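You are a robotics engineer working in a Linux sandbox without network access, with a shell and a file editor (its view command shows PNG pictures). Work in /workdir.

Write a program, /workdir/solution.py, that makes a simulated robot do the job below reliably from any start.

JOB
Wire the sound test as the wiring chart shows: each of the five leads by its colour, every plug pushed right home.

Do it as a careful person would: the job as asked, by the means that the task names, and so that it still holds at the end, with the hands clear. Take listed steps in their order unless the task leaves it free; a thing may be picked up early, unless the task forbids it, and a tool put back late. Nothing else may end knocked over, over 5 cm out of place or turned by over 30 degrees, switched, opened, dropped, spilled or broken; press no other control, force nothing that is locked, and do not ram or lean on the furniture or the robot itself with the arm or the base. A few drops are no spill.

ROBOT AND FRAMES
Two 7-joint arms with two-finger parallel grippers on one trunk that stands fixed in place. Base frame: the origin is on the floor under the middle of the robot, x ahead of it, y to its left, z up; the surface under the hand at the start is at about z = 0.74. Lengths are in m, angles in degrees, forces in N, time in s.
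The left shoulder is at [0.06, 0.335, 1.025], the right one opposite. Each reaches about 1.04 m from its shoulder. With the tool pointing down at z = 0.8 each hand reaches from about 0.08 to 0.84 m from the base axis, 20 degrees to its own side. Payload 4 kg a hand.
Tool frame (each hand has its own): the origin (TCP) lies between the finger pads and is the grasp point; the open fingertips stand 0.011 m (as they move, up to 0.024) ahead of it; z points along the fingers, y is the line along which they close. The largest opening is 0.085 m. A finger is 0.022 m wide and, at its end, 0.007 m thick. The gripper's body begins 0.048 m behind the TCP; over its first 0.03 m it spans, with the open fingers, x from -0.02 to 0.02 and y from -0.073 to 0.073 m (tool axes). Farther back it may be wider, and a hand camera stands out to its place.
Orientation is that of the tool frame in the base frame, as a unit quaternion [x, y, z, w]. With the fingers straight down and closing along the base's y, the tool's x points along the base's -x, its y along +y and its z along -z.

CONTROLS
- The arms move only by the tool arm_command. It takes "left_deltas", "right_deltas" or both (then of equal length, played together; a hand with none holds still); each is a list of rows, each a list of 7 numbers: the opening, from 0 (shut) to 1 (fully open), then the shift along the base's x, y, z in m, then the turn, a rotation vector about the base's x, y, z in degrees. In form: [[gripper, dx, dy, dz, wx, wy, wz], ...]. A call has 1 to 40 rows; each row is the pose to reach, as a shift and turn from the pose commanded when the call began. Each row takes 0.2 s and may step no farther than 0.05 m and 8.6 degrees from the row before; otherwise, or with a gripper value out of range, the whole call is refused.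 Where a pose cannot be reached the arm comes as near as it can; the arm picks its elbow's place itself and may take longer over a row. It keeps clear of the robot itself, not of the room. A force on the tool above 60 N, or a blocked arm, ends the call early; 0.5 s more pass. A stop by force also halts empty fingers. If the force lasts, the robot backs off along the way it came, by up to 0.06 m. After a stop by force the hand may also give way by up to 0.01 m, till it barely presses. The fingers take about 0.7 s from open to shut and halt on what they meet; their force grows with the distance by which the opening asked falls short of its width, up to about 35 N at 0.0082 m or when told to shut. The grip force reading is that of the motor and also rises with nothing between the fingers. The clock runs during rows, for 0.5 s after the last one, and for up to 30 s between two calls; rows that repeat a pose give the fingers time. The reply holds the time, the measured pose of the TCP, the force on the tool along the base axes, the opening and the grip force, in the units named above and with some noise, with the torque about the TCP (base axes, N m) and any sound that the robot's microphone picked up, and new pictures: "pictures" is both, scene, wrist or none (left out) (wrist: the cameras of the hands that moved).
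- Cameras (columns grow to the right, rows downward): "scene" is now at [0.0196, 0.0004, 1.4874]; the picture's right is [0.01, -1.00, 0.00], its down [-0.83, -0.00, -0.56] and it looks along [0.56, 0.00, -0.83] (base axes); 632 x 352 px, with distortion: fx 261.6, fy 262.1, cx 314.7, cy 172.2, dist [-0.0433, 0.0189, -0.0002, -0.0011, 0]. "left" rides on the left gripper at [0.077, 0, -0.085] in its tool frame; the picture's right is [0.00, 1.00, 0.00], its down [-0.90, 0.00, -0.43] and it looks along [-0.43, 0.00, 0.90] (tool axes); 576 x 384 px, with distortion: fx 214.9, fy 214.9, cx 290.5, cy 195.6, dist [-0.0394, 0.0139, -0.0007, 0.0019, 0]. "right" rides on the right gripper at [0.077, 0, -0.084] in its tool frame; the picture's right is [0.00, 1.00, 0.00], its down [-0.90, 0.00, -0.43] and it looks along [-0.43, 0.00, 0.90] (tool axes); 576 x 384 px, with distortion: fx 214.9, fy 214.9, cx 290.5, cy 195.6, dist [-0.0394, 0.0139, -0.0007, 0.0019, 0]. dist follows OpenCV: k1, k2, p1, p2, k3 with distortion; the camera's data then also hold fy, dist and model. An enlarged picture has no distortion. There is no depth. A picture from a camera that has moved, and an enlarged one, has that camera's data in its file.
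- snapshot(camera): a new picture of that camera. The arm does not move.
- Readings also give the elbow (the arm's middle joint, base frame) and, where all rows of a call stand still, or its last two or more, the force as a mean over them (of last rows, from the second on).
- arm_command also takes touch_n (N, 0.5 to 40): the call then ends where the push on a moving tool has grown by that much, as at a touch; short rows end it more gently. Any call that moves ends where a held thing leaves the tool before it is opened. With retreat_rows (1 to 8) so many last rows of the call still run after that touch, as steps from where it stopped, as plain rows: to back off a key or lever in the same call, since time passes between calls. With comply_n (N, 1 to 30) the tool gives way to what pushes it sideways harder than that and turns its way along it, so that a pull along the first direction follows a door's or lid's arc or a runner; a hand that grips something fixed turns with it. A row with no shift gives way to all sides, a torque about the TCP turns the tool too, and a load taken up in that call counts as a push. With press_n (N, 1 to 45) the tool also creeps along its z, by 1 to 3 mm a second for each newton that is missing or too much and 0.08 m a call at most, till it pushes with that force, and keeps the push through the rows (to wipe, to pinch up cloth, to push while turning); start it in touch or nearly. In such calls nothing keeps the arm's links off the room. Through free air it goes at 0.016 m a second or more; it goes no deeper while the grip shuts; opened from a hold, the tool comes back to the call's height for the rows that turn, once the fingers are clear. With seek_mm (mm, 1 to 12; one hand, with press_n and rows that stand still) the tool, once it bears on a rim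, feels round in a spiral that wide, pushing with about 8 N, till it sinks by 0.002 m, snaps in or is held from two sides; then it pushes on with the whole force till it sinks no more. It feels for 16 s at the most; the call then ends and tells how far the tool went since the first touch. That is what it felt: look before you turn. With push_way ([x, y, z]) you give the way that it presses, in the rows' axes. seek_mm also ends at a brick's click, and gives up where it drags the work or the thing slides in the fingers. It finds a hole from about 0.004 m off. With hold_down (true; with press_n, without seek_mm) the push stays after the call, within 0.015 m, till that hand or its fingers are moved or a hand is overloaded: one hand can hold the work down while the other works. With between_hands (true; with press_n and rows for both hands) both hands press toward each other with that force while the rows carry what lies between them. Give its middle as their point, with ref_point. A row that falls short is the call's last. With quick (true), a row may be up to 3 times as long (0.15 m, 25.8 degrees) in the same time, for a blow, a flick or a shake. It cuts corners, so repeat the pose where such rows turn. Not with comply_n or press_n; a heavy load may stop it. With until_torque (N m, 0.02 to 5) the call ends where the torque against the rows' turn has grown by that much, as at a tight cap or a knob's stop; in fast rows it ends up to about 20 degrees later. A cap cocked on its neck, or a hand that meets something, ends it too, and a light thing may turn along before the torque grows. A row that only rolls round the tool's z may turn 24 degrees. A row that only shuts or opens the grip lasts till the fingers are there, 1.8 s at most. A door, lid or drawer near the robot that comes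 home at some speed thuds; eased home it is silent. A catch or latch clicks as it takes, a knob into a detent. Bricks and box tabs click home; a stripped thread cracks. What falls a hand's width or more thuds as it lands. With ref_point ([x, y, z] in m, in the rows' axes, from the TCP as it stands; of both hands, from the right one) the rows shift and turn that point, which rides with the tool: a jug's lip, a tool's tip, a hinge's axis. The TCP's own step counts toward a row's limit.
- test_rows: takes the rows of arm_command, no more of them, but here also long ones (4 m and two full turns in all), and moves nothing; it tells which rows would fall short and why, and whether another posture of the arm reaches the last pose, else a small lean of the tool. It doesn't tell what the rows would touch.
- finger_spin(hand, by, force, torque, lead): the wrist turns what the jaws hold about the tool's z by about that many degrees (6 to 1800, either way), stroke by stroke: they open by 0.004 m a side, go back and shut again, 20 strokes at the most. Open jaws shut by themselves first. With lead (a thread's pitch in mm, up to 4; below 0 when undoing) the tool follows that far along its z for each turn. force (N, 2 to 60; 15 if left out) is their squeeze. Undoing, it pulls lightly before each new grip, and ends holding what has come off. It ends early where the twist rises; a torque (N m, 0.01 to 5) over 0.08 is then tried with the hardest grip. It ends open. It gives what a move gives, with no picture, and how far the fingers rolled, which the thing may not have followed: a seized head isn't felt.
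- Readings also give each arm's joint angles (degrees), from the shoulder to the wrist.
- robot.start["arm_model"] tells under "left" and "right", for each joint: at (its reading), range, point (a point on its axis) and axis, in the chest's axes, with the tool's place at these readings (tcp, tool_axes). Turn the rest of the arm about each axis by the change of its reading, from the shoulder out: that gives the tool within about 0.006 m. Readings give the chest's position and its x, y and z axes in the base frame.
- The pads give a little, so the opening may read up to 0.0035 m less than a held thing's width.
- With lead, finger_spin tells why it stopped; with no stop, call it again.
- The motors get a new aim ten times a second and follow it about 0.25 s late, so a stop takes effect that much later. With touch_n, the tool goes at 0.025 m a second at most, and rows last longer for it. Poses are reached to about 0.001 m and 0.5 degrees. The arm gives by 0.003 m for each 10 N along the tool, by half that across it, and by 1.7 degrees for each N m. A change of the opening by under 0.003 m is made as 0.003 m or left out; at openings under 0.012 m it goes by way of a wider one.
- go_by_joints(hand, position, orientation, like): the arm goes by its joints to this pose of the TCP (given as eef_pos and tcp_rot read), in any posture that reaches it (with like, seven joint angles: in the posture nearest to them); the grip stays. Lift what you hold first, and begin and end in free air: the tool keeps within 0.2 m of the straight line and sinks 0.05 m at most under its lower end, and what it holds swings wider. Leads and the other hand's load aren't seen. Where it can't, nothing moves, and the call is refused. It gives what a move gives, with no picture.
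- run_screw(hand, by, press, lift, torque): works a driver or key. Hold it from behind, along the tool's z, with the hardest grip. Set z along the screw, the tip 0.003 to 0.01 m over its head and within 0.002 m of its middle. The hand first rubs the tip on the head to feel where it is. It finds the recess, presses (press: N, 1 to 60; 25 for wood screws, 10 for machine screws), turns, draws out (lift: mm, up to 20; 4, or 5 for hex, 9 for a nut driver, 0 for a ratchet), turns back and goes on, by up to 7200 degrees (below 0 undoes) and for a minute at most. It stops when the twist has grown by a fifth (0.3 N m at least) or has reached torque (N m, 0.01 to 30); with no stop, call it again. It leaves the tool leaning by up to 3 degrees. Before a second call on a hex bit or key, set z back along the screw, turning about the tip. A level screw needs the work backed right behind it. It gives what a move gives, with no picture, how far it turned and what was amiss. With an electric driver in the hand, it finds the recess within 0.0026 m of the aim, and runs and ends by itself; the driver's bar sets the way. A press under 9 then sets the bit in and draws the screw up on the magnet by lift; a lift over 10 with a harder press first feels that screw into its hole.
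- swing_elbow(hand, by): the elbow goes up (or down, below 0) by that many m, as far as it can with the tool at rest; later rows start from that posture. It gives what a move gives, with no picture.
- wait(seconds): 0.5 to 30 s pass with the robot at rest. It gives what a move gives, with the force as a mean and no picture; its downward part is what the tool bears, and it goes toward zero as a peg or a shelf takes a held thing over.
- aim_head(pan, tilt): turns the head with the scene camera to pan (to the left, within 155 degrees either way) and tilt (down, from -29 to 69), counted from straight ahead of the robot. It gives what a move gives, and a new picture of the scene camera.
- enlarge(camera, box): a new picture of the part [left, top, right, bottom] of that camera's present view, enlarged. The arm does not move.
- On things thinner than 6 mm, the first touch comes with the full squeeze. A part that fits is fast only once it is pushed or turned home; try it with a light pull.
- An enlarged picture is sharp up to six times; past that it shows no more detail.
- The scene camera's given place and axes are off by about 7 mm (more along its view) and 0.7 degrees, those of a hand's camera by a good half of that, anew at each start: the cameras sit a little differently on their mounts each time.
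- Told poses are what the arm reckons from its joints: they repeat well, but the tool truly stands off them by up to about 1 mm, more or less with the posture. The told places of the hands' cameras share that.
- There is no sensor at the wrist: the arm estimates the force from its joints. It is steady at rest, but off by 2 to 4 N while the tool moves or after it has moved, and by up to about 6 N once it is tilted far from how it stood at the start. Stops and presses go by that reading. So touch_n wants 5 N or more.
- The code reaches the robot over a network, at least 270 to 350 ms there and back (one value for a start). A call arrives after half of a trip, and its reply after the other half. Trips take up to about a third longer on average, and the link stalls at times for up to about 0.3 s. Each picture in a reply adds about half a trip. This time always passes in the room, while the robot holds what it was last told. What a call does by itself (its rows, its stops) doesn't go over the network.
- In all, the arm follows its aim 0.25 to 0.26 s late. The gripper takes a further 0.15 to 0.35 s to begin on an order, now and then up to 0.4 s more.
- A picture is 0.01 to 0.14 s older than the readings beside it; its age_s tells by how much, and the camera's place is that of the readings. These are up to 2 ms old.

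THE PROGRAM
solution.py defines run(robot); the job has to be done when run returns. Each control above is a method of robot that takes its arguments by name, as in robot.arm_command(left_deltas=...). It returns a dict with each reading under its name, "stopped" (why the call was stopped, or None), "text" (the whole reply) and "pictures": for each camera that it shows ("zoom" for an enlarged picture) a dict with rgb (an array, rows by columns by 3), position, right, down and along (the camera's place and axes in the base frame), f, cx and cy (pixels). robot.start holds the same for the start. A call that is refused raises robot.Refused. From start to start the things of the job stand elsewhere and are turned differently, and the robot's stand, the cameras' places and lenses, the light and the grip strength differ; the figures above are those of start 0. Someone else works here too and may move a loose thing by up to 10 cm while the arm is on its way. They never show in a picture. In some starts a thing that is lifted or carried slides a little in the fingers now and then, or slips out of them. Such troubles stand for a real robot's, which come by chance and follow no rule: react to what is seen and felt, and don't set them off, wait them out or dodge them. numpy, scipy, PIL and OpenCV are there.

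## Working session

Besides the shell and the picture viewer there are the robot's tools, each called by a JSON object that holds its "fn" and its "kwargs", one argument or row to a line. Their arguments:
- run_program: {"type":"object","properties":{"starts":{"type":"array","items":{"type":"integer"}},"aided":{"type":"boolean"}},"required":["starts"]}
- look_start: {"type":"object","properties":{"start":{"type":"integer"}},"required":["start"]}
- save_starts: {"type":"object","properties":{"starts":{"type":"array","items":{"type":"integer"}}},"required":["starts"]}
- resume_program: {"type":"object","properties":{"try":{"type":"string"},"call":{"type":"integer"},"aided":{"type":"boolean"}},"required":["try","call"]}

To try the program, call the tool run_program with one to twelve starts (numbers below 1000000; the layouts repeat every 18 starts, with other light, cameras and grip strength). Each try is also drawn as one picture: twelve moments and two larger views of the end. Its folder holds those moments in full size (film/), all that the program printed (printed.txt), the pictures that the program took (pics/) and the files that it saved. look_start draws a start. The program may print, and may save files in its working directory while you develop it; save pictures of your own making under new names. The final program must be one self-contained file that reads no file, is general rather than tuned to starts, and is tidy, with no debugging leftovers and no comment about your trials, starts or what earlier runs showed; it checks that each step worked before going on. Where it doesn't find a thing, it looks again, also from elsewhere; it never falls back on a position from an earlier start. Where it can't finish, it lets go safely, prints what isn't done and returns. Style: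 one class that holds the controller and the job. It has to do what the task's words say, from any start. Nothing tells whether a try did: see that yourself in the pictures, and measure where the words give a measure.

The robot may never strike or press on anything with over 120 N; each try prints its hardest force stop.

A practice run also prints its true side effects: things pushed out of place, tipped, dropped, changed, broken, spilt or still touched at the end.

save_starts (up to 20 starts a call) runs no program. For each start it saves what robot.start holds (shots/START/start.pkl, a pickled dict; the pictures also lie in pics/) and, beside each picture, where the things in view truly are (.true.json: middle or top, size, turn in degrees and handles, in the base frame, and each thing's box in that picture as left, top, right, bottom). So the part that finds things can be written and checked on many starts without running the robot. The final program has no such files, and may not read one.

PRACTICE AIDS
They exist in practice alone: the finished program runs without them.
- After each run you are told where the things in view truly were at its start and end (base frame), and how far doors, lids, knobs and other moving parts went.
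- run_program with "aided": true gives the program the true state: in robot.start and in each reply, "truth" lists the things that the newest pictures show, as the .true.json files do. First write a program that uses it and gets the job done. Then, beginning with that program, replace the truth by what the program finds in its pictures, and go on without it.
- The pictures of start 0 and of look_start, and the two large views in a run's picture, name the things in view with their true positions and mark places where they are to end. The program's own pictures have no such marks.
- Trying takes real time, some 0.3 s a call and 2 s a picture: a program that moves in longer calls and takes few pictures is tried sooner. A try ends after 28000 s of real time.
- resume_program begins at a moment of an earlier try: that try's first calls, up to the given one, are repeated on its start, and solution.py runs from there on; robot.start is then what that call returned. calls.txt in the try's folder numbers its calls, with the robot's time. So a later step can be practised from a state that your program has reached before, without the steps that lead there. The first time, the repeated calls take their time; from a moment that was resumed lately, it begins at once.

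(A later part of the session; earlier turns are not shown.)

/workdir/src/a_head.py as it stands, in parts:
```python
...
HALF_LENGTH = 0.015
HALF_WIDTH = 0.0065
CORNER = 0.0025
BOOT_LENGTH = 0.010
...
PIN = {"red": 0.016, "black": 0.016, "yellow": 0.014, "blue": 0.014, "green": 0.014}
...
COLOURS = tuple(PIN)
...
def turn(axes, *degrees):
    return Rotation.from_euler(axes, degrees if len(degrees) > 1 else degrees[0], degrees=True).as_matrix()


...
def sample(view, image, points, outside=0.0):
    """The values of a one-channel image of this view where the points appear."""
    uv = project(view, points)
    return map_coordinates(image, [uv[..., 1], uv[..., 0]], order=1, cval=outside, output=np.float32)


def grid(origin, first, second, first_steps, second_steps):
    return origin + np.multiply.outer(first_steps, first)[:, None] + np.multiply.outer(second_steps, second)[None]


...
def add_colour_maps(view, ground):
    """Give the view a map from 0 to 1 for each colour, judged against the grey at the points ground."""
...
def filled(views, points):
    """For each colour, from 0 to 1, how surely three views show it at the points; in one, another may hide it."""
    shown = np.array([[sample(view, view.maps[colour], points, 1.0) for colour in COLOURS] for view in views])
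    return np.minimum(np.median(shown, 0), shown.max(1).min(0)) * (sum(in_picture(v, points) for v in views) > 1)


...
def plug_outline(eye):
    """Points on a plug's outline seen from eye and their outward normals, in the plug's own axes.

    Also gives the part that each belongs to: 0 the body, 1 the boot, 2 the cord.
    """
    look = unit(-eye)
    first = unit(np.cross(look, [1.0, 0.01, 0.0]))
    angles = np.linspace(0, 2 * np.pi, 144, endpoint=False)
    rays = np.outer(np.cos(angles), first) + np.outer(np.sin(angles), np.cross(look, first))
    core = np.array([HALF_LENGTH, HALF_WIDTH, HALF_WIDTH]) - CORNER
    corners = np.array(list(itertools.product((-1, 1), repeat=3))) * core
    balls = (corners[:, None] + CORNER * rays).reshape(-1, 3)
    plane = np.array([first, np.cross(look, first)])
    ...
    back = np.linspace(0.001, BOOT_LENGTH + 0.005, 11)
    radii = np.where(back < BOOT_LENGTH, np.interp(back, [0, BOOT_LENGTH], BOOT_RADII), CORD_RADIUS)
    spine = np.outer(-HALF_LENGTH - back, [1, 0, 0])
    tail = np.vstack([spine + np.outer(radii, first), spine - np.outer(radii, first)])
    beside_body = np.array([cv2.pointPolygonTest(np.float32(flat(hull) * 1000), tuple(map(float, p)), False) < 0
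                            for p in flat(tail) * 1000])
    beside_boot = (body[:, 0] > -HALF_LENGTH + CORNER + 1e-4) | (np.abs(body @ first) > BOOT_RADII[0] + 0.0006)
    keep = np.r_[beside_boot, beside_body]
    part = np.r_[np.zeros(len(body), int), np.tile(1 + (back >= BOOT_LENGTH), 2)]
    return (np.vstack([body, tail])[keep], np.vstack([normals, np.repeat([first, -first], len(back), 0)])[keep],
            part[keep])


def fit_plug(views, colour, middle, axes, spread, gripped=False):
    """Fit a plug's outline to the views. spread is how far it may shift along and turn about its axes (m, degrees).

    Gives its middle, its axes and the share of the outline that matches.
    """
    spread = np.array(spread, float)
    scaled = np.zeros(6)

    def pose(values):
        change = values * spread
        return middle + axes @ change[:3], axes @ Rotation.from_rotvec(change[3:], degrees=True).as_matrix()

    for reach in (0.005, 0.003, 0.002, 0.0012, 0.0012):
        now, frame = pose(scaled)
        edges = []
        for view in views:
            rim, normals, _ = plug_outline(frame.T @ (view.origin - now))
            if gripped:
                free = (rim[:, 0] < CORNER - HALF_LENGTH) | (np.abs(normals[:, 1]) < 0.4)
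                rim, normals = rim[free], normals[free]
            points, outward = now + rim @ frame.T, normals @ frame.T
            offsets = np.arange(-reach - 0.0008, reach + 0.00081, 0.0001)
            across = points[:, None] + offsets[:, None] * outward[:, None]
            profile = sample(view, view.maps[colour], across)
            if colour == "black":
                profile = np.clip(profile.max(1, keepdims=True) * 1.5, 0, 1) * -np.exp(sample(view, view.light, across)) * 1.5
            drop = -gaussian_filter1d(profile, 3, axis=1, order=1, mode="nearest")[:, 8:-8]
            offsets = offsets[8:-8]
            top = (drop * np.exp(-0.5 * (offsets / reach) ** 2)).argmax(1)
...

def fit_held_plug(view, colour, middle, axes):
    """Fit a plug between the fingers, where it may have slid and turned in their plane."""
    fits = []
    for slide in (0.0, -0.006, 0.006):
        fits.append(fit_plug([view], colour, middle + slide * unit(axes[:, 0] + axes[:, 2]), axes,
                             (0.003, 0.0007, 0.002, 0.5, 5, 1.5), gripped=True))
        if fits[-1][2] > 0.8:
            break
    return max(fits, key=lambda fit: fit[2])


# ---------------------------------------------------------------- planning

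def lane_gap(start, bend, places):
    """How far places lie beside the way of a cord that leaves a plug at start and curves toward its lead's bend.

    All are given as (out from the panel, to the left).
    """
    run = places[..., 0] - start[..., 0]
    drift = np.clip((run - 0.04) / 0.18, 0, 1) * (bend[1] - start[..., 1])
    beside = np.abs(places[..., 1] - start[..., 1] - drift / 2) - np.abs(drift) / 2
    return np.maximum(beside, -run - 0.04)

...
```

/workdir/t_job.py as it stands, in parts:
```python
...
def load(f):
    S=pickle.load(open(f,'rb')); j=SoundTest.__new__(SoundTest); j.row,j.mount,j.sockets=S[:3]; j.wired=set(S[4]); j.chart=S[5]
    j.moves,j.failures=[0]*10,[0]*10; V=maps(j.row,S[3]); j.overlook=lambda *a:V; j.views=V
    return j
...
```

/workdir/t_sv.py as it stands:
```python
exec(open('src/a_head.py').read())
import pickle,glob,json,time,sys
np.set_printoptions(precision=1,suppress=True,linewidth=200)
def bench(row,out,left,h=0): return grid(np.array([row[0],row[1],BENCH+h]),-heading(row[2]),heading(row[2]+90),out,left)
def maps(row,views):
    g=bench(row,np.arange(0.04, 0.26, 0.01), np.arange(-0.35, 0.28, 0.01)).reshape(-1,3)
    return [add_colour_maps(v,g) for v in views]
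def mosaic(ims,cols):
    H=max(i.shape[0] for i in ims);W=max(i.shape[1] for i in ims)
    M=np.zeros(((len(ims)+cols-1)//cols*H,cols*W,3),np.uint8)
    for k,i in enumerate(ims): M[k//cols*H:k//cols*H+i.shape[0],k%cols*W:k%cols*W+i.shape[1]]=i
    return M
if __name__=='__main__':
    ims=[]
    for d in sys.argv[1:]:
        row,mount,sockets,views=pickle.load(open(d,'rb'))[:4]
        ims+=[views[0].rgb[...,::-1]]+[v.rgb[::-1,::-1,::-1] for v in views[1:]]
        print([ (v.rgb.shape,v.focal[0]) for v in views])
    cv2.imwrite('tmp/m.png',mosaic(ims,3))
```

View /workdir/tmp/m.png

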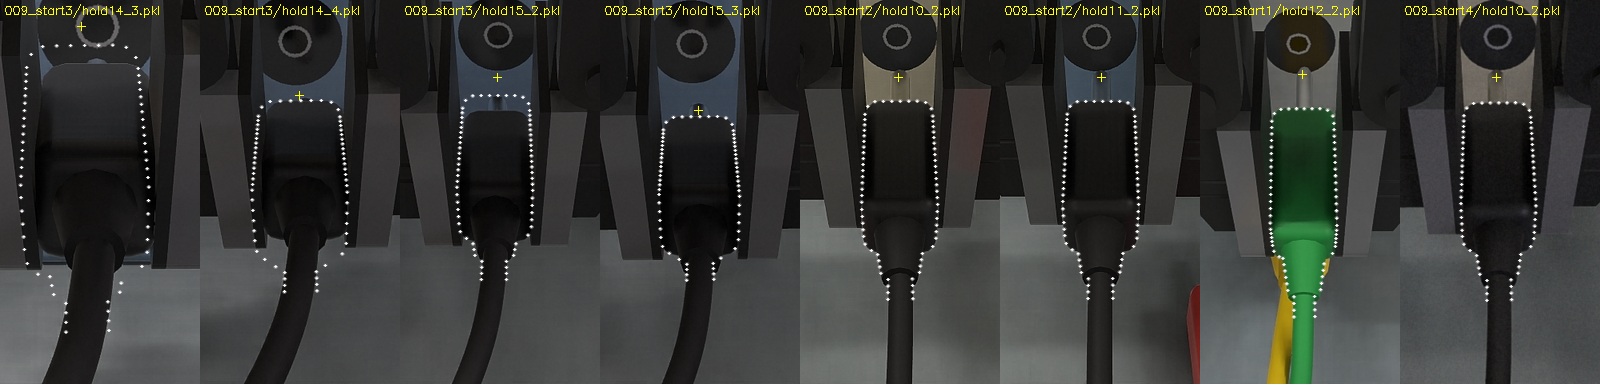

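```bash
cd /workdir && cat t_fit.py | head -30; ls runs/*/hold*.pkl | wc -l; python3 - <<'E'
import re
s=open('src/a_head.py').read()
old=s[s.index("def fit_held_plug"):s.index("# ---------------------------------------------------------------- planning")]
new='''def fit_held_plug(view, colour, middle, axes):
    """Fit a plug between the fingers, where it may have slid and turned in their plane."""
    image = -view.light / 0.3 if colour == "black" else view.maps[colour] / 0.5
    slides = grid(np.zeros(3), axes[:, 0], axes[:, 2], np.arange(-0.009, 0.0091, 0.0006), np.arange(-0.0075, 0.0076, 0.0015))
    slides = (slides.reshape(-1, 1, 3) + np.outer([-0.0005, 0, 0.0005], axes[:, 1])).reshape(-1, 3)
    guesses = []
    for tilt in np.arange(-18, 18.1, 2):
        frame = axes @ turn("y", tilt)
        rim, normals, part = plug_outline(frame.T @ (view.origin - middle))
        points, outward = middle + slides[:, None] + rim @ frame.T, 0.0006 * normals @ frame.T
        contrast = np.clip(sample(view, image, points - outward) - sample(view, image, points + outward), -0.5, 1)
        sides = np.abs(normals[:, 1]) > 0.7
        groups = (~sides & (rim[:, 0] > 0), ~sides & (rim[:, 0] < 0) | (part == 1), sides & (part == 0))
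        score = np.mean([contrast[:, group].mean(1) for group in groups], 0)
        score -= 0.015 * np.linalg.norm(slides, axis=1) / 0.001 * PW + 0.003 * abs(tilt) * PW
        guesses.append((score.max(), middle + slides[score.argmax()], frame))
    _, middle, axes = max(guesses, key=lambda guess: guess[0])
    return fit_plug([view], colour, middle, axes, (0.001, 0.0004, 0.001, 0.5, 2, 1.0), (0.0012, 0.0012))


PW = 1.0
'''
s=s.replace(old,new+"\n\n")
s=s.replace('def fit_plug(views, colour, middle, axes, spread, gripped=False):','def fit_plug(views, colour, middle, axes, spread, reaches=(0.005, 0.003, 0.002, 0.0012, 0.0012), gripped=False):')
s=s.replace('for reach in (0.005, 0.003, 0.002, 0.0012, 0.0012):','for reach in reaches:')
s=s.replace('(0.0012, 0.0012))\n','(0.0012, 0.0012), gripped=True)\n')
open('src/a_head.py','w').write(s)
E
cat > t_hall.py <<'E'
exec(open('t_sv.py').read().split("if __name__")[0])
rng=np.random.default_rng(0); R={}
files=[a for a in sys.argv[1:] if a.endswith('pkl')]
for a in sys.argv[1:]:
    if '=' in a: exec(a)
for f in files:
    v,hold,at,axes,truth,socket=pickle.load(open(f,'rb'))
    if not truth: continue
    m=at+axes@hold.middle; a=axes@hold.ahead; F=np.c_[a,axes[:,1],np.cross(a,axes[:,1])]
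    add_colour_maps(v,grid(m,a,axes[:,1],np.linspace(-.04,-.025,4),np.linspace(-.025,.025,11)))
    t=min([t for t in truth if t['name']==hold.colour+' plug'],key=lambda t:np.linalg.norm(t['centre']-m)); tl=np.radians(t['tilt']-90)
    d=np.array([np.cos(tl),0,np.sin(tl)]); P=PIN[hold.colour]; tip=t['centre']-d*(P-.01)/2+d*(.015+P)
    for k in range(3):
        m0=m+(k>0)*F@(rng.uniform(-1,1,3)*[.005,0,.004]); F0=F@turn('y',(k>0)*rng.uniform(-10,10))
        t0=time.time(); m2,F2,match=fit_held_plug(v,hold.colour,m0,F0); e=(tip-m2-F2[:,0]*(.015+P))*1000
        R.setdefault((hold.colour=='black',k>0),[]).append(np.r_[e,match])
        if abs(e[2])>3 or abs(e[0])>4: print(f[5:],k,hold.colour,'match %.2f'%match,'tip',e,'tilt %.1f'%np.degrees(np.arcsin(F2[2,0])),t['tilt']-90)
np.set_printoptions(precision=2)
for k,r in R.items(): r=np.array(r); print('black,slip',k,len(r),'mean',r.mean(0),'sd',r.std(0),'min match',r[:,3].min().round(2))
print(time.time()-t0)
E
python3 t_hall.py runs/00[789]*/hold*.pkl
```

```text
exec(open('t_sv.py').read().split("if __name__")[0])
def draw(v,m,F,col,im,S=1):
    rim,n,part=plug_outline(F.T@(v.origin-m))
    for u in project(v,m+rim@F.T): cv2.circle(im,(int(round((u[0]+.5)*S*16-8)),int(round((u[1]+.5)*S*16-8))),16,col,-1,cv2.LINE_AA,4)
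def prep(views,middle,axes):
    around = grid(middle, axes[:, 0], axes[:, 1], np.linspace(-0.045, 0.035, 9), np.linspace(-0.04, 0.04, 9))
    return [add_colour_maps(v,around) for v in views]
if __name__=='__main__':
    ims=[]
    for f in sys.argv[1:]:
        views,colour,middle,axes,spread,r,truth=pickle.load(open(f,'rb')); views=prep(views,middle,axes)
        r=fit_plug(views,colour,middle,axes,spread)
        for v in views:
            im=v.rgb[...,::-1].copy(); draw(v,r[0],r[1],(255,255,255),im)
            c=project(v,r[0]).astype(int); x0=max(0,c[0]-130); y0=max(0,c[1]-150)
            ims.append(cv2.resize(im[y0:y0+270,x0:x0+260][::-1,::-1],None,fx=1.5,fy=1.5))
            ims.append(cv2.resize(np.uint8(255*np.dstack([v.maps[colour]]*3))[y0:y0+270,x0:x0+260][::-1,::-1],None,fx=1.5,fy=1.5))
    cv2.imwrite('tmp/m.png',mosaic(ims,4))
55
008_start0/hold5.pkl 2 black match 0.55 tip [ 7.3 -0.7  3.9] tilt -11.1 6
008_start0/hold8.pkl 0 red match 0.76 tip [ 0.2 -0.7 -4.1] tilt 13.3 2
009_start1/hold12_2.pkl 2 green match 0.68 tip [-2.5  0.8  5.8] tilt -1.6 9
009_start2/hold8_2.pkl 2 blue match 0.86 tip [ 5.   0.6 -1.2] tilt -4.2 4
009_start3/hold14_3.pkl 1 black match 0.51 tip [1.  0.5 5.1] tilt -6.7 -1
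009_start3/hold14_3.pkl 2 black match 0.51 tip [0.8 0.4 5.4] tilt -7.0 -1
009_start3/hold1_2.pkl 1 yellow match 0.86 tip [4.4 0.2 2.1] tilt -2.9 4
black,slip (False, False) 42 mean [ 0.49 -0.22  0.63  0.92] sd [1.23 0.82 1.28 0.04] min match 0.76
black,slip (False, True) 84 mean [ 0.17 -0.23  0.73  0.92] sd [1.71 0.82 1.3  0.05] min match 0.68
black,slip (True, False) 13 mean [-0.02 -0.44  0.66  0.76] sd [1.71 0.75 0.63 0.07] min match 0.61
black,slip (True, True) 26 mean [ 0.25 -0.46  1.13  0.73] sd [2.4  0.69 1.49 0.11] min match 0.51
0.16946649551391602<string>:464: RuntimeWarning: Mean of empty slice.
numpy/_core/_methods.py:136: RuntimeWarning: invalid value encountered in divide
  ret = um.true_divide(
```

```bash
cd /workdir && python3 - <<'E'
s=open('src/a_head.py').read()
s=s.replace("score = np.mean([contrast[:, group].mean(1) for group in groups], 0)","score = contrast @ np.mean([group / max(group.sum(), 1) for group in groups], 0)")
open('src/a_head.py','w').write(s)
E
for p in 0.3 1.0; do echo PW $p; python3 t_hall.py runs/00[789]*/hold*.pkl PW=$p; done; python3 t_hfit.py runs/008_start0/hold[58].pkl runs/009_start3/hold1[45]*.pkl runs/009_start2/hold8_2.pkl runs/009_start3/hold1_2.pkl
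```

```text
PW 0.3
008_start0/hold13.pkl 0 blue match 0.76 tip [ 6.3 -0.7  0. ] tilt -4.5 6
008_start0/hold2.pkl 0 red match 0.76 tip [ 5.4 -0.8  1. ] tilt -6.1 5
008_start0/hold2.pkl 1 red match 0.76 tip [ 4.4 -0.9  1.1] tilt -4.7 5
008_start0/hold5.pkl 0 black match 0.64 tip [ 5.2 -0.6  0.8] tilt -5.4 6
008_start0/hold5.pkl 1 black match 0.92 tip [ 5.5 -0.4  8.1] tilt -24.8 6
008_start0/hold5.pkl 2 black match 0.55 tip [ 7.3 -0.7  3.9] tilt -11.1 6
008_start0/hold7.pkl 0 red match 0.70 tip [ 4.3 -0.5  1.8] tilt -5.9 7
008_start0/hold8.pkl 0 red match 0.76 tip [ 0.2 -0.7 -4.1] tilt 13.3 2
008_start0/hold8.pkl 1 red match 0.65 tip [-6.   0.3  3.5] tilt 4.6 2
008_start0/hold8.pkl 2 red match 0.76 tip [ 1.  -0.7 -4.4] tilt 12.3 2
009_start1/hold12_2.pkl 2 green match 0.41 tip [2.5 0.8 9.7] tilt -23.5 9
009_start1/hold5_2.pkl 1 black match 0.93 tip [-5.   0.   0.7] tilt 11.5 2
009_start1/hold5_2.pkl 2 black match 0.92 tip [-4.9  0.   1.3] tilt 9.4 2
009_start1/hold9_2.pkl 1 yellow match 0.48 tip [4.9 0.7 2.7] tilt -15.6 4
009_start2/hold11_2.pkl 0 black match 0.89 tip [-5.1  0.1  0.3] tilt 5.0 1
009_start2/hold11_2.pkl 1 black match 0.99 tip [-6.3 -0.   0.4] tilt 7.1 1
009_start2/hold11_2.pkl 2 black match 0.89 tip [-5.5  0.1  0.4] tilt 5.5 1
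009_start2/hold7_2.pkl 2 yellow match 0.94 tip [-4.2 -0.6 -0.3] tilt 3.2 0
009_start3/hold14_3.pkl 0 black match 0.59 tip [-0.8  0.4  7.1] tilt -10.0 -1
009_start3/hold14_3.pkl 1 black match 0.59 tip [0.2 0.4 5.8] tilt -9.0 -1
009_start3/hold14_3.pkl 2 black match 0.67 tip [10.7  1.3 14.2] tilt -23.4 -1
black,slip (False, False) 42 mean [ 0.9  -0.18  0.68  0.89] sd [1.8  0.82 1.31 0.09] min match 0.46
black,slip (False, True) 84 mean [ 0.33 -0.2   0.83  0.91] sd [1.87 0.83 1.61 0.09] min match 0.41
black,slip (True, False) 13 mean [-0.71 -0.48  1.47  0.76] sd [2.4  0.68 1.76 0.09] min match 0.59
black,slip (True, True) 26 mean [-0.73 -0.42  2.16  0.79] sd [3.78 0.73 3.   0.11] min match 0.55
0.18559741973876953
PW 1.0
008_start0/hold5.pkl 2 black match 0.55 tip [ 7.3 -0.7  3.9] tilt -11.1 6
008_start0/hold8.pkl 0 red match 0.76 tip [ 0.2 -0.7 -4.1] tilt 13.3 2
009_start1/hold12_2.pkl 2 green match 0.68 tip [-2.5  0.8  5.8] tilt -1.6 9
009_start2/hold8_2.pkl 2 blue match 0.86 tip [ 5.   0.6 -1.2] tilt -4.2 4
009_start3/hold14_3.pkl 1 black match 0.51 tip [1.  0.5 5.1] tilt -6.7 -1
009_start3/hold14_3.pkl 2 black match 0.51 tip [0.8 0.4 5.4] tilt -7.0 -1
009_start3/hold1_2.pkl 1 yellow match 0.86 tip [4.4 0.2 2.1] tilt -2.9 4
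black,slip (False, False) 42 mean [ 0.49 -0.22  0.63  0.92] sd [1.23 0.82 1.28 0.04] min match 0.76
black,slip (False, True) 84 mean [ 0.17 -0.23  0.73  0.92] sd [1.71 0.82 1.3  0.05] min match 0.68
black,slip (True, False) 13 mean [-0.02 -0.44  0.66  0.76] sd [1.71 0.75 0.63 0.07] min match 0.61
black,slip (True, True) 26 mean [ 0.25 -0.46  1.13  0.73] sd [2.4  0.69 1.49 0.11] min match 0.51
0.17336416244506836
008_start0/hold5.pkl black match 0.61 moved [-4.8  1.1  6.4] tilt -3.1 6 true-est [ 3.5 -1.2 -3.8] tip [ 3.4 -0.8  1.1] was [-1.5  0.1  5.9]
008_start0/hold8.pkl red match 0.76 moved [-0.5  1.3  0.1] tilt 13.3 2 true-est [-0.6 -1.   2. ] tip [ 0.2 -0.7 -4.1] was [-1.2  0.3  3.3]
009_start3/hold14_3.pkl black match 0.77 moved [0.7 0.3 0.7] tilt -0.5 -1 true-est [-1.4  0.5  0.9] tip [-1.4  1.1  0.7] was [-0.7  0.9  1.2]
009_start3/hold14_4.pkl black match 0.66 moved [ 2.5 -0.7 -1.3] tilt -11.7 -10 true-est [ 0.6 -0.9 -0.8] tip [ 0.8 -0.8  0.2] was [ 2.7 -1.5 -7.7]
009_start3/hold15_2.pkl black match 0.84 moved [ 0.7  0.3 -0.2] tilt -13.0 -10 true-est [ 2.2  0.5 -1.5] tip [2.6 0.7 0.1] was [ 2.4  0.9 -7. ]
009_start3/hold15_3.pkl black match 0.86 moved [ 1.1 -0.  -2.9] tilt -9.4 -8 true-est [ 0.9 -0.1  0.4] tip [ 1.  -0.2  1.2] was [ 1.7 -0.  -7.2]
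009_start2/hold8_2.pkl blue match 0.90 moved [-0.4 -0.6 -0. ] tilt 0.3 4 true-est [ 1.5  1.  -2.2] tip [ 1.4  1.  -0.3] was [ 1.   0.5 -0.3]
009_start3/hold1_2.pkl yellow match 0.86 moved [ 0.1 -0.3 -0.1] tilt -1.0 4 true-est [ 2.7 -0.2  0.1] tip [ 2.7 -0.2  2.6] was [ 2.8 -0.4  2.1]
```

View /workdir/tmp/m.png

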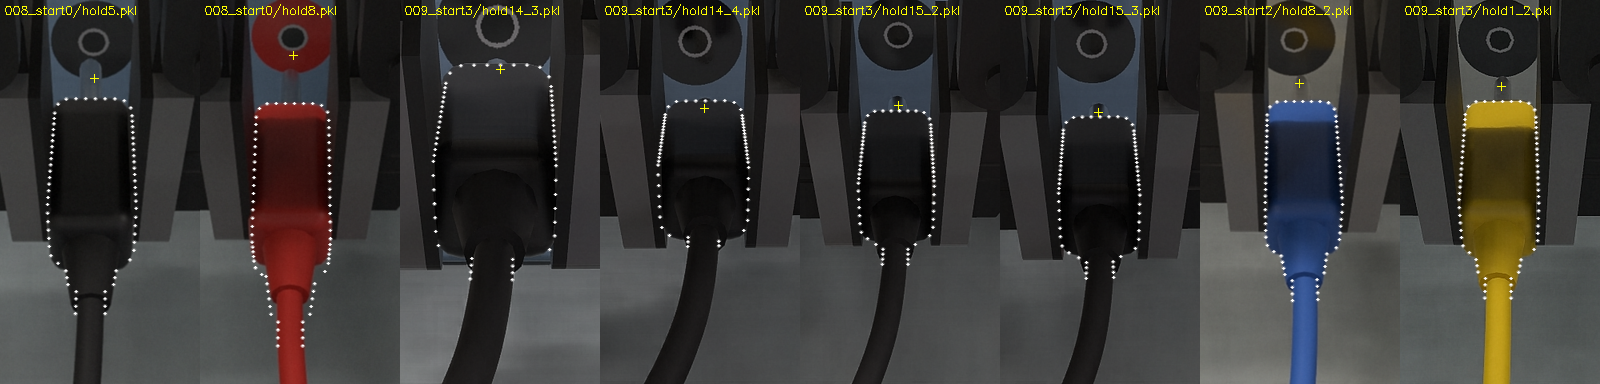

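```bash
cd /workdir && python3 - <<'E'
s=open('src/a_head.py').read()
old=s[s.index("def fit_held_plug"):s.index("# ---------------------------------------------------------------- planning")]
new='''def fit_held_plug(view, colour, middle, axes):
    """Fit a plug between the fingers, where it may have slid and turned in their plane."""
    image = -view.light / 0.3 if colour == "black" else view.maps[colour] / 0.5
    slides = grid(np.zeros(3), axes[:, 0], axes[:, 2], np.arange(-0.009, 0.0091, 0.0006), np.arange(-0.0075, 0.0076, 0.0015))
    slides = (slides.reshape(-1, 1, 3) + np.outer([-0.0005, 0, 0.0005], axes[:, 1])).reshape(-1, 3)
    fits = []
    for tilt in np.arange(-16, 17, 4):
        frame = axes @ turn("y", tilt)
        rim, normals, _ = plug_outline(frame.T @ (view.origin - middle))
        points, outward = middle + slides[:, None] + rim @ frame.T, 0.0006 * normals @ frame.T
        contrast = np.clip(sample(view, image, points - outward) - sample(view, image, points + outward), -0.5, 1)
        weights = np.where(np.abs(rim[:, 0]) < HALF_LENGTH - CORNER, SW, 1)
        slide = slides[np.argmax(contrast @ weights / weights.sum() - P1 * np.linalg.norm(slides, axis=1))]
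        fits.append(fit_plug([view], colour, middle + slide, frame, (0.002, 0.0005, 0.0015, 0.5, 3, 1.0),
                             (0.002, 0.0012), gripped=True))
    return max(fits, key=lambda fit: fit[2] - P2 * np.linalg.norm(fit[0] - middle) - P3 * abs(fit[1][:, 0] @ axes[:, 2]))


SW, P1, P2, P3 = 0.4, 15, 15, 0.3
'''
s=s.replace(old,new+"\n\n")
open('src/a_head.py','w').write(s)
E
for p in "P2=15" "P2=30 P3=0.6" ; do echo $p; python3 t_hall.py runs/00[789]*/hold*.pkl $p; done
```

```text
P2=15
008_start0/hold9.pkl 1 black match 1.00 tip [-4.8 -1.5 -0.1] tilt 12.9 4
009_start1/hold6_2.pkl 0 black match 0.96 tip [-4.3 -0.2  1.2] tilt 10.4 2
009_start1/hold6_2.pkl 2 black match 0.93 tip [-3.2 -0.4 14. ] tilt -24.8 2
009_start2/hold10_2.pkl 0 black match 0.95 tip [-4.3 -0.4 -0.5] tilt 4.8 1
009_start2/hold10_2.pkl 1 black match 0.95 tip [-4.4 -0.3 -0.7] tilt 5.2 1
009_start2/hold10_2.pkl 2 black match 0.99 tip [-3.  -1.4 10.4] tilt -25.3 1
009_start2/hold11_2.pkl 1 black match 0.97 tip [-4.7  0.2 -0.5] tilt 6.2 1
009_start2/hold11_2.pkl 2 black match 0.97 tip [-4.9  0.2 -0.3] tilt 6.1 1
009_start2/hold6_2.pkl 2 blue match 1.00 tip [-4.3  0.3 -1.3] tilt 5.6 2
009_start3/hold14_3.pkl 0 black match 0.73 tip [-5.   0.7 -3.7] tilt 8.1 -1
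009_start3/hold14_3.pkl 1 black match 0.75 tip [-3.2  0.7 -3.9] tilt 7.0 -1
009_start3/hold14_3.pkl 2 black match 0.82 tip [ 7.8 -0.1 11.4] tilt -18.0 -1
009_start3/hold14_4.pkl 0 black match 0.91 tip [ 6.5 -2.1 -3.8] tilt -9.2 -10
009_start3/hold15_2.pkl 0 black match 1.00 tip [-5.9  0.2  3. ] tilt -5.0 -10
009_start3/hold15_2.pkl 1 black match 1.00 tip [-5.1  0.3  2.8] tilt -5.9 -10
009_start3/hold15_3.pkl 1 black match 1.00 tip [-5.3  0.3  2.9] tilt -3.8 -8
009_start3/hold1_2.pkl 1 yellow match 0.86 tip [4.4 0.3 2.1] tilt -2.8 4
009_start3/hold8_2.pkl 1 yellow match 1.00 tip [-1.6 -1.   3. ] tilt 6.0 3
black,slip (False, False) 42 mean [-0.26 -0.19  0.57  0.96] sd [1.34 0.88 1.01 0.03] min match 0.9
black,slip (False, True) 84 mean [-1.19 -0.19  0.61  0.98] sd [1.41 0.9  1.06 0.03] min match 0.86
black,slip (True, False) 13 mean [-2.62 -0.5   0.15  0.91] sd [2.92 0.78 1.92 0.07] min match 0.73
black,slip (True, True) 26 mean [-2.57 -0.43  1.99  0.91] sd [2.55 0.72 3.85 0.07] min match 0.75
0.15389347076416016
P2=30 P3=0.6
008_start0/hold9.pkl 1 black match 1.00 tip [-4.8 -1.5 -0.1] tilt 12.9 4
009_start2/hold10_2.pkl 0 black match 0.95 tip [-4.3 -0.4 -0.5] tilt 4.8 1
009_start2/hold10_2.pkl 1 black match 0.95 tip [-4.4 -0.3 -0.7] tilt 5.2 1
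009_start2/hold11_2.pkl 1 black match 0.97 tip [-4.7  0.2 -0.5] tilt 6.2 1
009_start2/hold11_2.pkl 2 black match 0.97 tip [-4.9  0.2 -0.3] tilt 6.1 1
009_start2/hold6_2.pkl 2 blue match 1.00 tip [-4.3  0.3 -1.3] tilt 5.6 2
009_start3/hold14_3.pkl 0 black match 0.68 tip [-1.9  0.8 -3.8] tilt 5.7 -1
009_start3/hold14_3.pkl 1 black match 0.75 tip [-3.2  0.7 -3.9] tilt 7.0 -1
009_start3/hold14_3.pkl 2 black match 0.70 tip [ 1.2 -0.3  4.5] tilt -5.8 -1
009_start3/hold14_4.pkl 0 black match 0.91 tip [ 6.5 -2.1 -3.8] tilt -9.2 -10
009_start3/hold14_4.pkl 2 black match 0.70 tip [ 1.  -1.9 -3.8] tilt -1.3 -10
009_start3/hold15_3.pkl 2 black match 0.85 tip [-0.5  0.2 -3.4] tilt -1.6 -8
009_start3/hold1_2.pkl 1 yellow match 0.86 tip [4.4 0.3 2.1] tilt -2.8 4
009_start3/hold8_2.pkl 1 yellow match 1.00 tip [-1.6 -1.   3. ] tilt 6.0 3
black,slip (False, False) 42 mean [ 0.02 -0.21  0.59  0.95] sd [1.2  0.86 0.99 0.03] min match 0.88
black,slip (False, True) 84 mean [-0.68 -0.21  0.62  0.97] sd [1.52 0.88 1.07 0.03] min match 0.86
black,slip (True, False) 13 mean [-1.15 -0.49 -0.06  0.87] sd [2.61 0.81 1.73 0.08] min match 0.68
black,slip (True, True) 26 mean [-1.84 -0.48  0.31  0.86] sd [2.   0.75 1.81 0.09] min match 0.7
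0.1647195816040039
```

```bash
cd /workdir && python3 - <<'E'
s=open('src/a_head.py').read()
old=s[s.index("def fit_held_plug"):s.index("# ---------------------------------------------------------------- planning")]
new='''def fit_held_plug(view, colour, middle, axes):
    """Fit a plug between the fingers, where it may have slid and turned in their plane."""
    image = -view.light / CB if colour == "black" else view.maps[colour] / CC
    slides = grid(np.zeros(3), axes[:, 0], axes[:, 2], np.arange(-0.009, 0.0091, 0.0005), np.arange(-0.008, 0.0081, 0.001))
    slides = (slides.reshape(-1, 1, 3) + np.outer([-0.0008, -0.0004, 0, 0.0004, 0.0008], axes[:, 1])).reshape(-1, 3)
    guesses = []
    for tilt in np.arange(-18, 19, 2):
        frame = axes @ turn("y", tilt)
        rim, normals, part = plug_outline(frame.T @ (view.origin - middle))
        points, outward = middle + slides[:, None] + rim @ frame.T, D * normals @ frame.T
        contrast = np.clip(sample(view, image, points - outward) - sample(view, image, points + outward), -0.5, 1)
        weights = np.where(part > 0, TW, np.where(np.abs(rim[:, 0]) < HALF_LENGTH - CORNER, SW, 1))
        score = contrast @ weights / weights.sum() - P1 * np.linalg.norm(slides, axis=1) - P3 * abs(tilt)
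        guesses.append((score.max(), middle + slides[score.argmax()], frame))
    score, middle, axes = max(guesses, key=lambda guess: guess[0])
    if REF: return fit_plug([view], colour, middle, axes, (0.001, 0.0004, 0.001, 0.5, 2, 1.0), (0.0012, 0.0012), gripped=REF == 1)
    return middle, axes, score


SW, TW, P1, P3, REF, D, CB, CC = 0.4, 1, 15, 0.003, 0, 0.0005, 0.3, 0.7
'''
s=s.replace(old,new+"\n\n")
open('src/a_head.py','w').write(s)
E
sed -i 's/if abs(e\[2\])>3 or abs(e\[0\])>4:/if abs(e[2])>3.5 or abs(e[0])>5:/; s/for k in range(3)/for k in range(3 if hold.colour=="black" else 2)/' t_hall.py
(python3 t_hall.py runs/00[789]*/hold*.pkl REF=0 > tmp/a.txt &  python3 t_hall.py runs/00[789]*/hold*.pkl REF=2 > tmp/b.txt; wait); cat tmp/a.txt; echo; cat tmp/b.txt
```

```text
008_start0/hold8.pkl 1 red match 0.47 tip [ 5.1 -0.5 -0.8] tilt -4.7 2
009_start2/hold11_2.pkl 1 black match 0.94 tip [-5.  -0.2 -0.1] tilt 6.5 1
009_start3/hold14_3.pkl 0 black match 0.71 tip [-0.9  0.5  5.5] tilt -8.2 -1
009_start3/hold14_3.pkl 1 black match 0.72 tip [0.4 0.5 6. ] tilt -10.0 -1
009_start3/hold14_3.pkl 2 black match 0.79 tip [ 7.6  0.5 14.4] tilt -24.7 -1
009_start3/hold15_3.pkl 2 black match 0.79 tip [ 5.6 -0.   8.8] tilt -23.0 -8
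009_start3/hold1_2.pkl 1 yellow match 0.83 tip [5.1 0.  0.9] tilt -1.0 4
009_start4/hold10_2.pkl 2 black match 0.83 tip [-2.9 -0.9 13.1] tilt -25.0 2
black,slip (False, False) 42 mean [ 0.31 -0.21 -0.26  0.89] sd [1.38 0.77 1.38 0.1 ] min match 0.44
black,slip (False, True) 42 mean [ 0.07 -0.2  -0.31  0.86] sd [1.73 0.78 1.28 0.09] min match 0.47
black,slip (True, False) 13 mean [-1.66 -0.51  0.82  0.81] sd [1.96 0.66 1.64 0.07] min match 0.68
black,slip (True, True) 26 mean [-1.   -0.46  1.95  0.79] sd [3.   0.68 4.03 0.06] min match 0.66
0.8074796199798584

009_start3/hold14_3.pkl 1 black match 0.72 tip [-0.3  0.7  3.8] tilt -6.2 -1
009_start3/hold14_3.pkl 2 black match 0.32 tip [ 7.9  0.6 14.5] tilt -24.4 -1
009_start3/hold15_3.pkl 2 black match 0.81 tip [4.  0.3 8.5] tilt -20.9 -8
009_start4/hold10_2.pkl 2 black match 0.79 tip [-4.7 -1.  11.5] tilt -19.4 2
black,slip (False, False) 42 mean [-0.22 -0.3   0.57  0.95] sd [0.9  0.91 1.06 0.04] min match 0.84
black,slip (False, True) 42 mean [-0.38 -0.29  0.59  0.95] sd [1.28 0.92 1.06 0.04] min match 0.86
black,slip (True, False) 13 mean [-1.91 -0.57  0.87  0.83] sd [1.54 0.77 0.84 0.08] min match 0.61
black,slip (True, True) 26 mean [-1.48 -0.55  2.16  0.82] sd [2.61 0.79 3.59 0.11] min match 0.32
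0.7588274478912354
```

```bash
cd /workdir && sed -i 's|score = contrast @ weights / weights.sum() - P1|score = contrast @ weights / max(weights.sum(), NN) - P1|; s|^SW, TW, P1, P3, REF, D, CB, CC = 0.4, 1, 15, 0.003, 0,|NN = 55\nSW, TW, P1, P3, REF, D, CB, CC = 0.4, 1, 15, 0.003, 2,|' src/a_head.py; sed -i 's/for k in range(3 if hold.colour=="black" else 2)/for k in range(5 if hold.colour=="black" else 0)/' t_hall.py
(python3 t_hall.py runs/00[789]*/hold*.pkl NN=55 > tmp/a.txt &  python3 t_hall.py runs/00[789]*/hold*.pkl NN=45 P3=0.005 SW=0.6 > tmp/b.txt; wait); cat tmp/a.txt; echo; cat tmp/b.txt; python3 - <<'E'
exec(open('/workdir/src/a_head.py').read())
for t in (-25,-15,-5,0,10):
    e=turn('y',-t).T@np.array([-.088,0,.078]); rim,n,part=plug_outline(e); w=np.where(part > 0, 1, np.where(np.abs(rim[:, 0]) < HALF_LENGTH - CORNER, .4, 1)); print(t,len(rim),w.sum(),(part>0).sum())
E
```

```text
009_start3/hold14_3.pkl 1 black match 0.71 tip [  0.7   1.1 -13.8] tilt 17.6 -1
009_start3/hold14_3.pkl 2 black match 0.71 tip [-2.4  0.8 -3.5] tilt 5.7 -1
009_start3/hold14_3.pkl 3 black match 0.72 tip [-2.7  0.9 -3.6] tilt 6.1 -1
009_start3/hold14_3.pkl 4 black match 0.71 tip [ -0.8   1.1 -13.7] tilt 18.7 -1
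009_start3/hold14_4.pkl 3 black match 0.61 tip [ 9.2 -0.9 -6.5] tilt -5.6 -10
black,slip (True, False) 13 mean [-2.33 -0.54  0.52  0.84] sd [1.35 0.8  1.4  0.05] min match 0.72
black,slip (True, True) 52 mean [-2.42 -0.53 -0.01  0.85] sd [2.05 0.82 3.13 0.06] min match 0.61
0.8675706386566162

009_start3/hold14_3.pkl 1 black match 0.69 tip [-0.2  0.6 -3.7] tilt 4.4 -1
black,slip (True, False) 13 mean [-2.17 -0.55  0.93  0.84] sd [0.97 0.78 0.8  0.05] min match 0.69
black,slip (True, True) 52 mean [-2.06 -0.56  0.83  0.84] sd [1.16 0.77 0.99 0.05] min match 0.69
0.8516578674316406
-25 56 36.8 2
-15 64 44.800000000000004 10
-5 68 49.400000000000006 14
0 70 51.400000000000006 16
10 72 53.400000000000006 18
```

```bash
cd /workdir && python3 - <<'E'
s=open('src/a_head.py').read()
old=s[s.index("def fit_held_plug"):s.index("# ---------------------------------------------------------------- planning")]
new='''def fit_held_plug(view, colour, middle, axes):
    """Fit a plug between the fingers, where it may have slid and turned in their plane."""
    image = -view.light / 0.3 if colour == "black" else view.maps[colour] / 0.7
    slides = np.mgrid[-0.009:0.0091:0.0005, -0.0008:0.0009:0.0004, -0.008:0.0081:0.001].reshape(3, -1).T @ axes.T
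    guesses = []
    for tilt in np.arange(-18, 19, 2):
        frame = axes @ turn("y", tilt)
        rim, normals = plug_outline(frame.T @ (view.origin - middle))
        points, outward = middle + slides[:, None] + rim @ frame.T, 0.0005 * normals @ frame.T
        contrast = np.clip(sample(view, image, points - outward) - sample(view, image, points + outward), -0.5, 1)
        weights = np.where(np.abs(rim[:, 0]) < HALF_LENGTH - CORNER, 0.6, 1)
        score = contrast @ weights / weights.sum() - 15 * np.linalg.norm(slides, axis=1) - 0.005 * abs(tilt)
        guesses.append((score.max(), middle + slides[score.argmax()], frame))
    _, middle, axes = max(guesses, key=lambda guess: guess[0])
    return fit_plug([view], colour, middle, axes, (0.001, 0.0004, 0.001, 0.5, 2, 1.0), (0.0012, 0.0012))


'''
s=s.replace(old,new)
s=s.replace(", gripped=False):","):")
s=s.replace('''            rim, normals, _ = plug_outline(frame.T @ (view.origin - now))
            if gripped:
                free = (rim[:, 0] < CORNER - HALF_LENGTH) | (np.abs(normals[:, 1]) < 0.4)
                rim, normals = rim[free], normals[free]
''','''            rim, normals = plug_outline(frame.T @ (view.origin - now))
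''')
s=s.replace('''    """Points on a plug's outline seen from eye and their outward normals, in the plug's own axes.

    Also gives the part that each belongs to: 0 the body, 1 the boot, 2 the cord.
    """''','''    """Points on a plug's outline seen from eye and their outward normals, in the plug's own axes."""''')
s=s.replace('''    part = np.r_[np.zeros(len(body), int), np.tile(1 + (back >= BOOT_LENGTH), 2)]
    return (np.vstack([body, tail])[keep], np.vstack([normals, np.repeat([first, -first], len(back), 0)])[keep],
            part[keep])''','''    return np.vstack([body, tail])[keep], np.vstack([normals, np.repeat([first, -first], len(back), 0)])[keep]''')
open('src/a_head.py','w').write(s)
E
sed -i 's/rim,n,part=plug_outline/rim,n=plug_outline/' t_fit.py; sed -i 's/else 0)/else 2)/' t_hall.py;  python3 t_hall.py runs/00[789]*/hold*.pkl; python3 t_crop.py 220 200 4 runs/009_start3/survey1[0-3].pkl; cat t_crop.py
```

```text
009_start2/hold10_2.pkl 1 black match 0.90 tip [-5.  -0.6 -0.3] tilt 5.6 1
009_start2/hold10_2.pkl 2 black match 0.90 tip [-5.1 -0.6 -0.2] tilt 5.5 1
009_start3/hold14_3.pkl 1 black match 0.25 tip [ 4.8  0.6 13.5] tilt -21.5 -1
009_start3/hold14_3.pkl 3 black match 0.73 tip [1.  0.7 4.3] tilt -7.6 -1
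009_start3/hold14_4.pkl 2 black match 0.60 tip [ 8.9 -1.  -6. ] tilt -6.5 -10
009_start3/hold15_3.pkl 2 black match 0.82 tip [5.9 0.6 8.3] tilt -22.2 -8
009_start3/hold15_3.pkl 3 black match 0.77 tip [3.8 0.3 8. ] tilt -20.2 -8
black,slip (False, False) 42 mean [-0.14 -0.3   0.6   0.95] sd [0.96 0.91 1.06 0.04] min match 0.84
black,slip (False, True) 42 mean [-0.33 -0.3   0.62  0.95] sd [1.35 0.92 1.05 0.04] min match 0.82
black,slip (True, False) 13 mean [-1.78 -0.57  0.97  0.83] sd [1.57 0.77 0.92 0.07] min match 0.61
black,slip (True, True) 52 mean [-1.53 -0.55  1.39  0.83] sd [2.62 0.79 2.54 0.1 ] min match 0.25
0.573530912399292
exec(open('t_sv.py').read().split("if __name__")[0])
# t_crop.py left_mm width_mm cols files... : head view (or nearest hand with -h) of part of the bench
A=[a for a in sys.argv[1:] if a not in('-h',)]; c,w,cols=float(A[0])/1000,float(A[1])/1000,int(A[2]); ims=[]
for d in A[3:]:
    S=pickle.load(open(d,'rb')); row,views=S[0],S[3]; v=views[(1 if c>0 else 2) if '-h' in sys.argv else 0]
    pts=bench(row,np.arange(-.04,.26,.001),np.arange(c+w/2,c-w/2,-.001),HALF_WIDTH)
    im=np.uint8(np.stack([sample(v,v.rgb[...,k],pts) for k in (2,1,0)],-1)).copy(); cv2.putText(im,d[5:].replace('survey','').replace('.pkl',''),(4,292),0,.45,(255,255,255)); ims.append(im)
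cv2.imwrite('tmp/m.png',mosaic(ims,cols))
```

View /workdir/tmp/m.png

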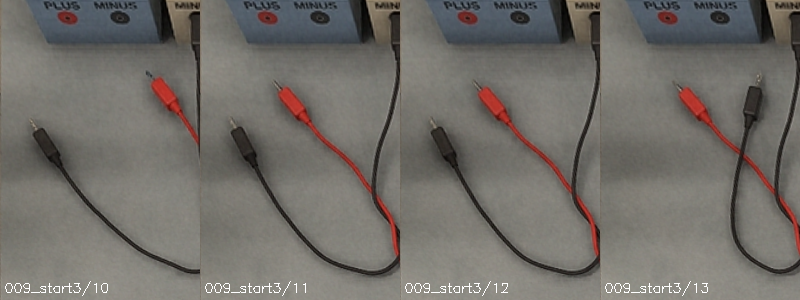

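```bash
cd /workdir && cat > t_b3.py <<'E'
exec(open('t_sv.py').read().split("if __name__")[0])
ims=[]
for a in sys.argv[1:]:
    d,c,o,col=a.split(':'); c=float(c)/1000;o=float(o)/1000
    S=pickle.load(open(d,'rb')); row,views=S[0],maps(S[0],S[3])
    pts=bench(row,np.arange(o-.05,o+.06,.0005),np.arange(c+.05,c-.05,-.0005),HALF_WIDTH)
    for v in views:
        ims.append(np.uint8(np.stack([sample(v,v.rgb[...,k],pts) for k in (2,1,0)],-1))); ims.append(np.uint8(np.dstack([sample(v,v.maps[col],pts)*255]*3)))
    ims.append(np.uint8(np.dstack([filled(views,pts)[COLOURS.index(col)]*255]*3)))
cv2.imwrite('tmp/m.png',mosaic(ims,7))
E
grep loose runs/009_start2/log.txt | sed -n 10p; grep loose runs/009_start3/log.txt | sed -n 11p; python3 t_b3.py runs/009_start3/survey11.pkl:275:105:black runs/009_start2/survey10.pkl:250:95:black runs/009_start1/survey1.pkl:250:95:black runs/009_start4/survey1.pkl:250:95:black
```

```text
  loose: red0(64,166,4) black1(96,260,0) black2(90,207,0)
  loose: red0(64,227,40) black1(112,271,-144 COVERED)
```

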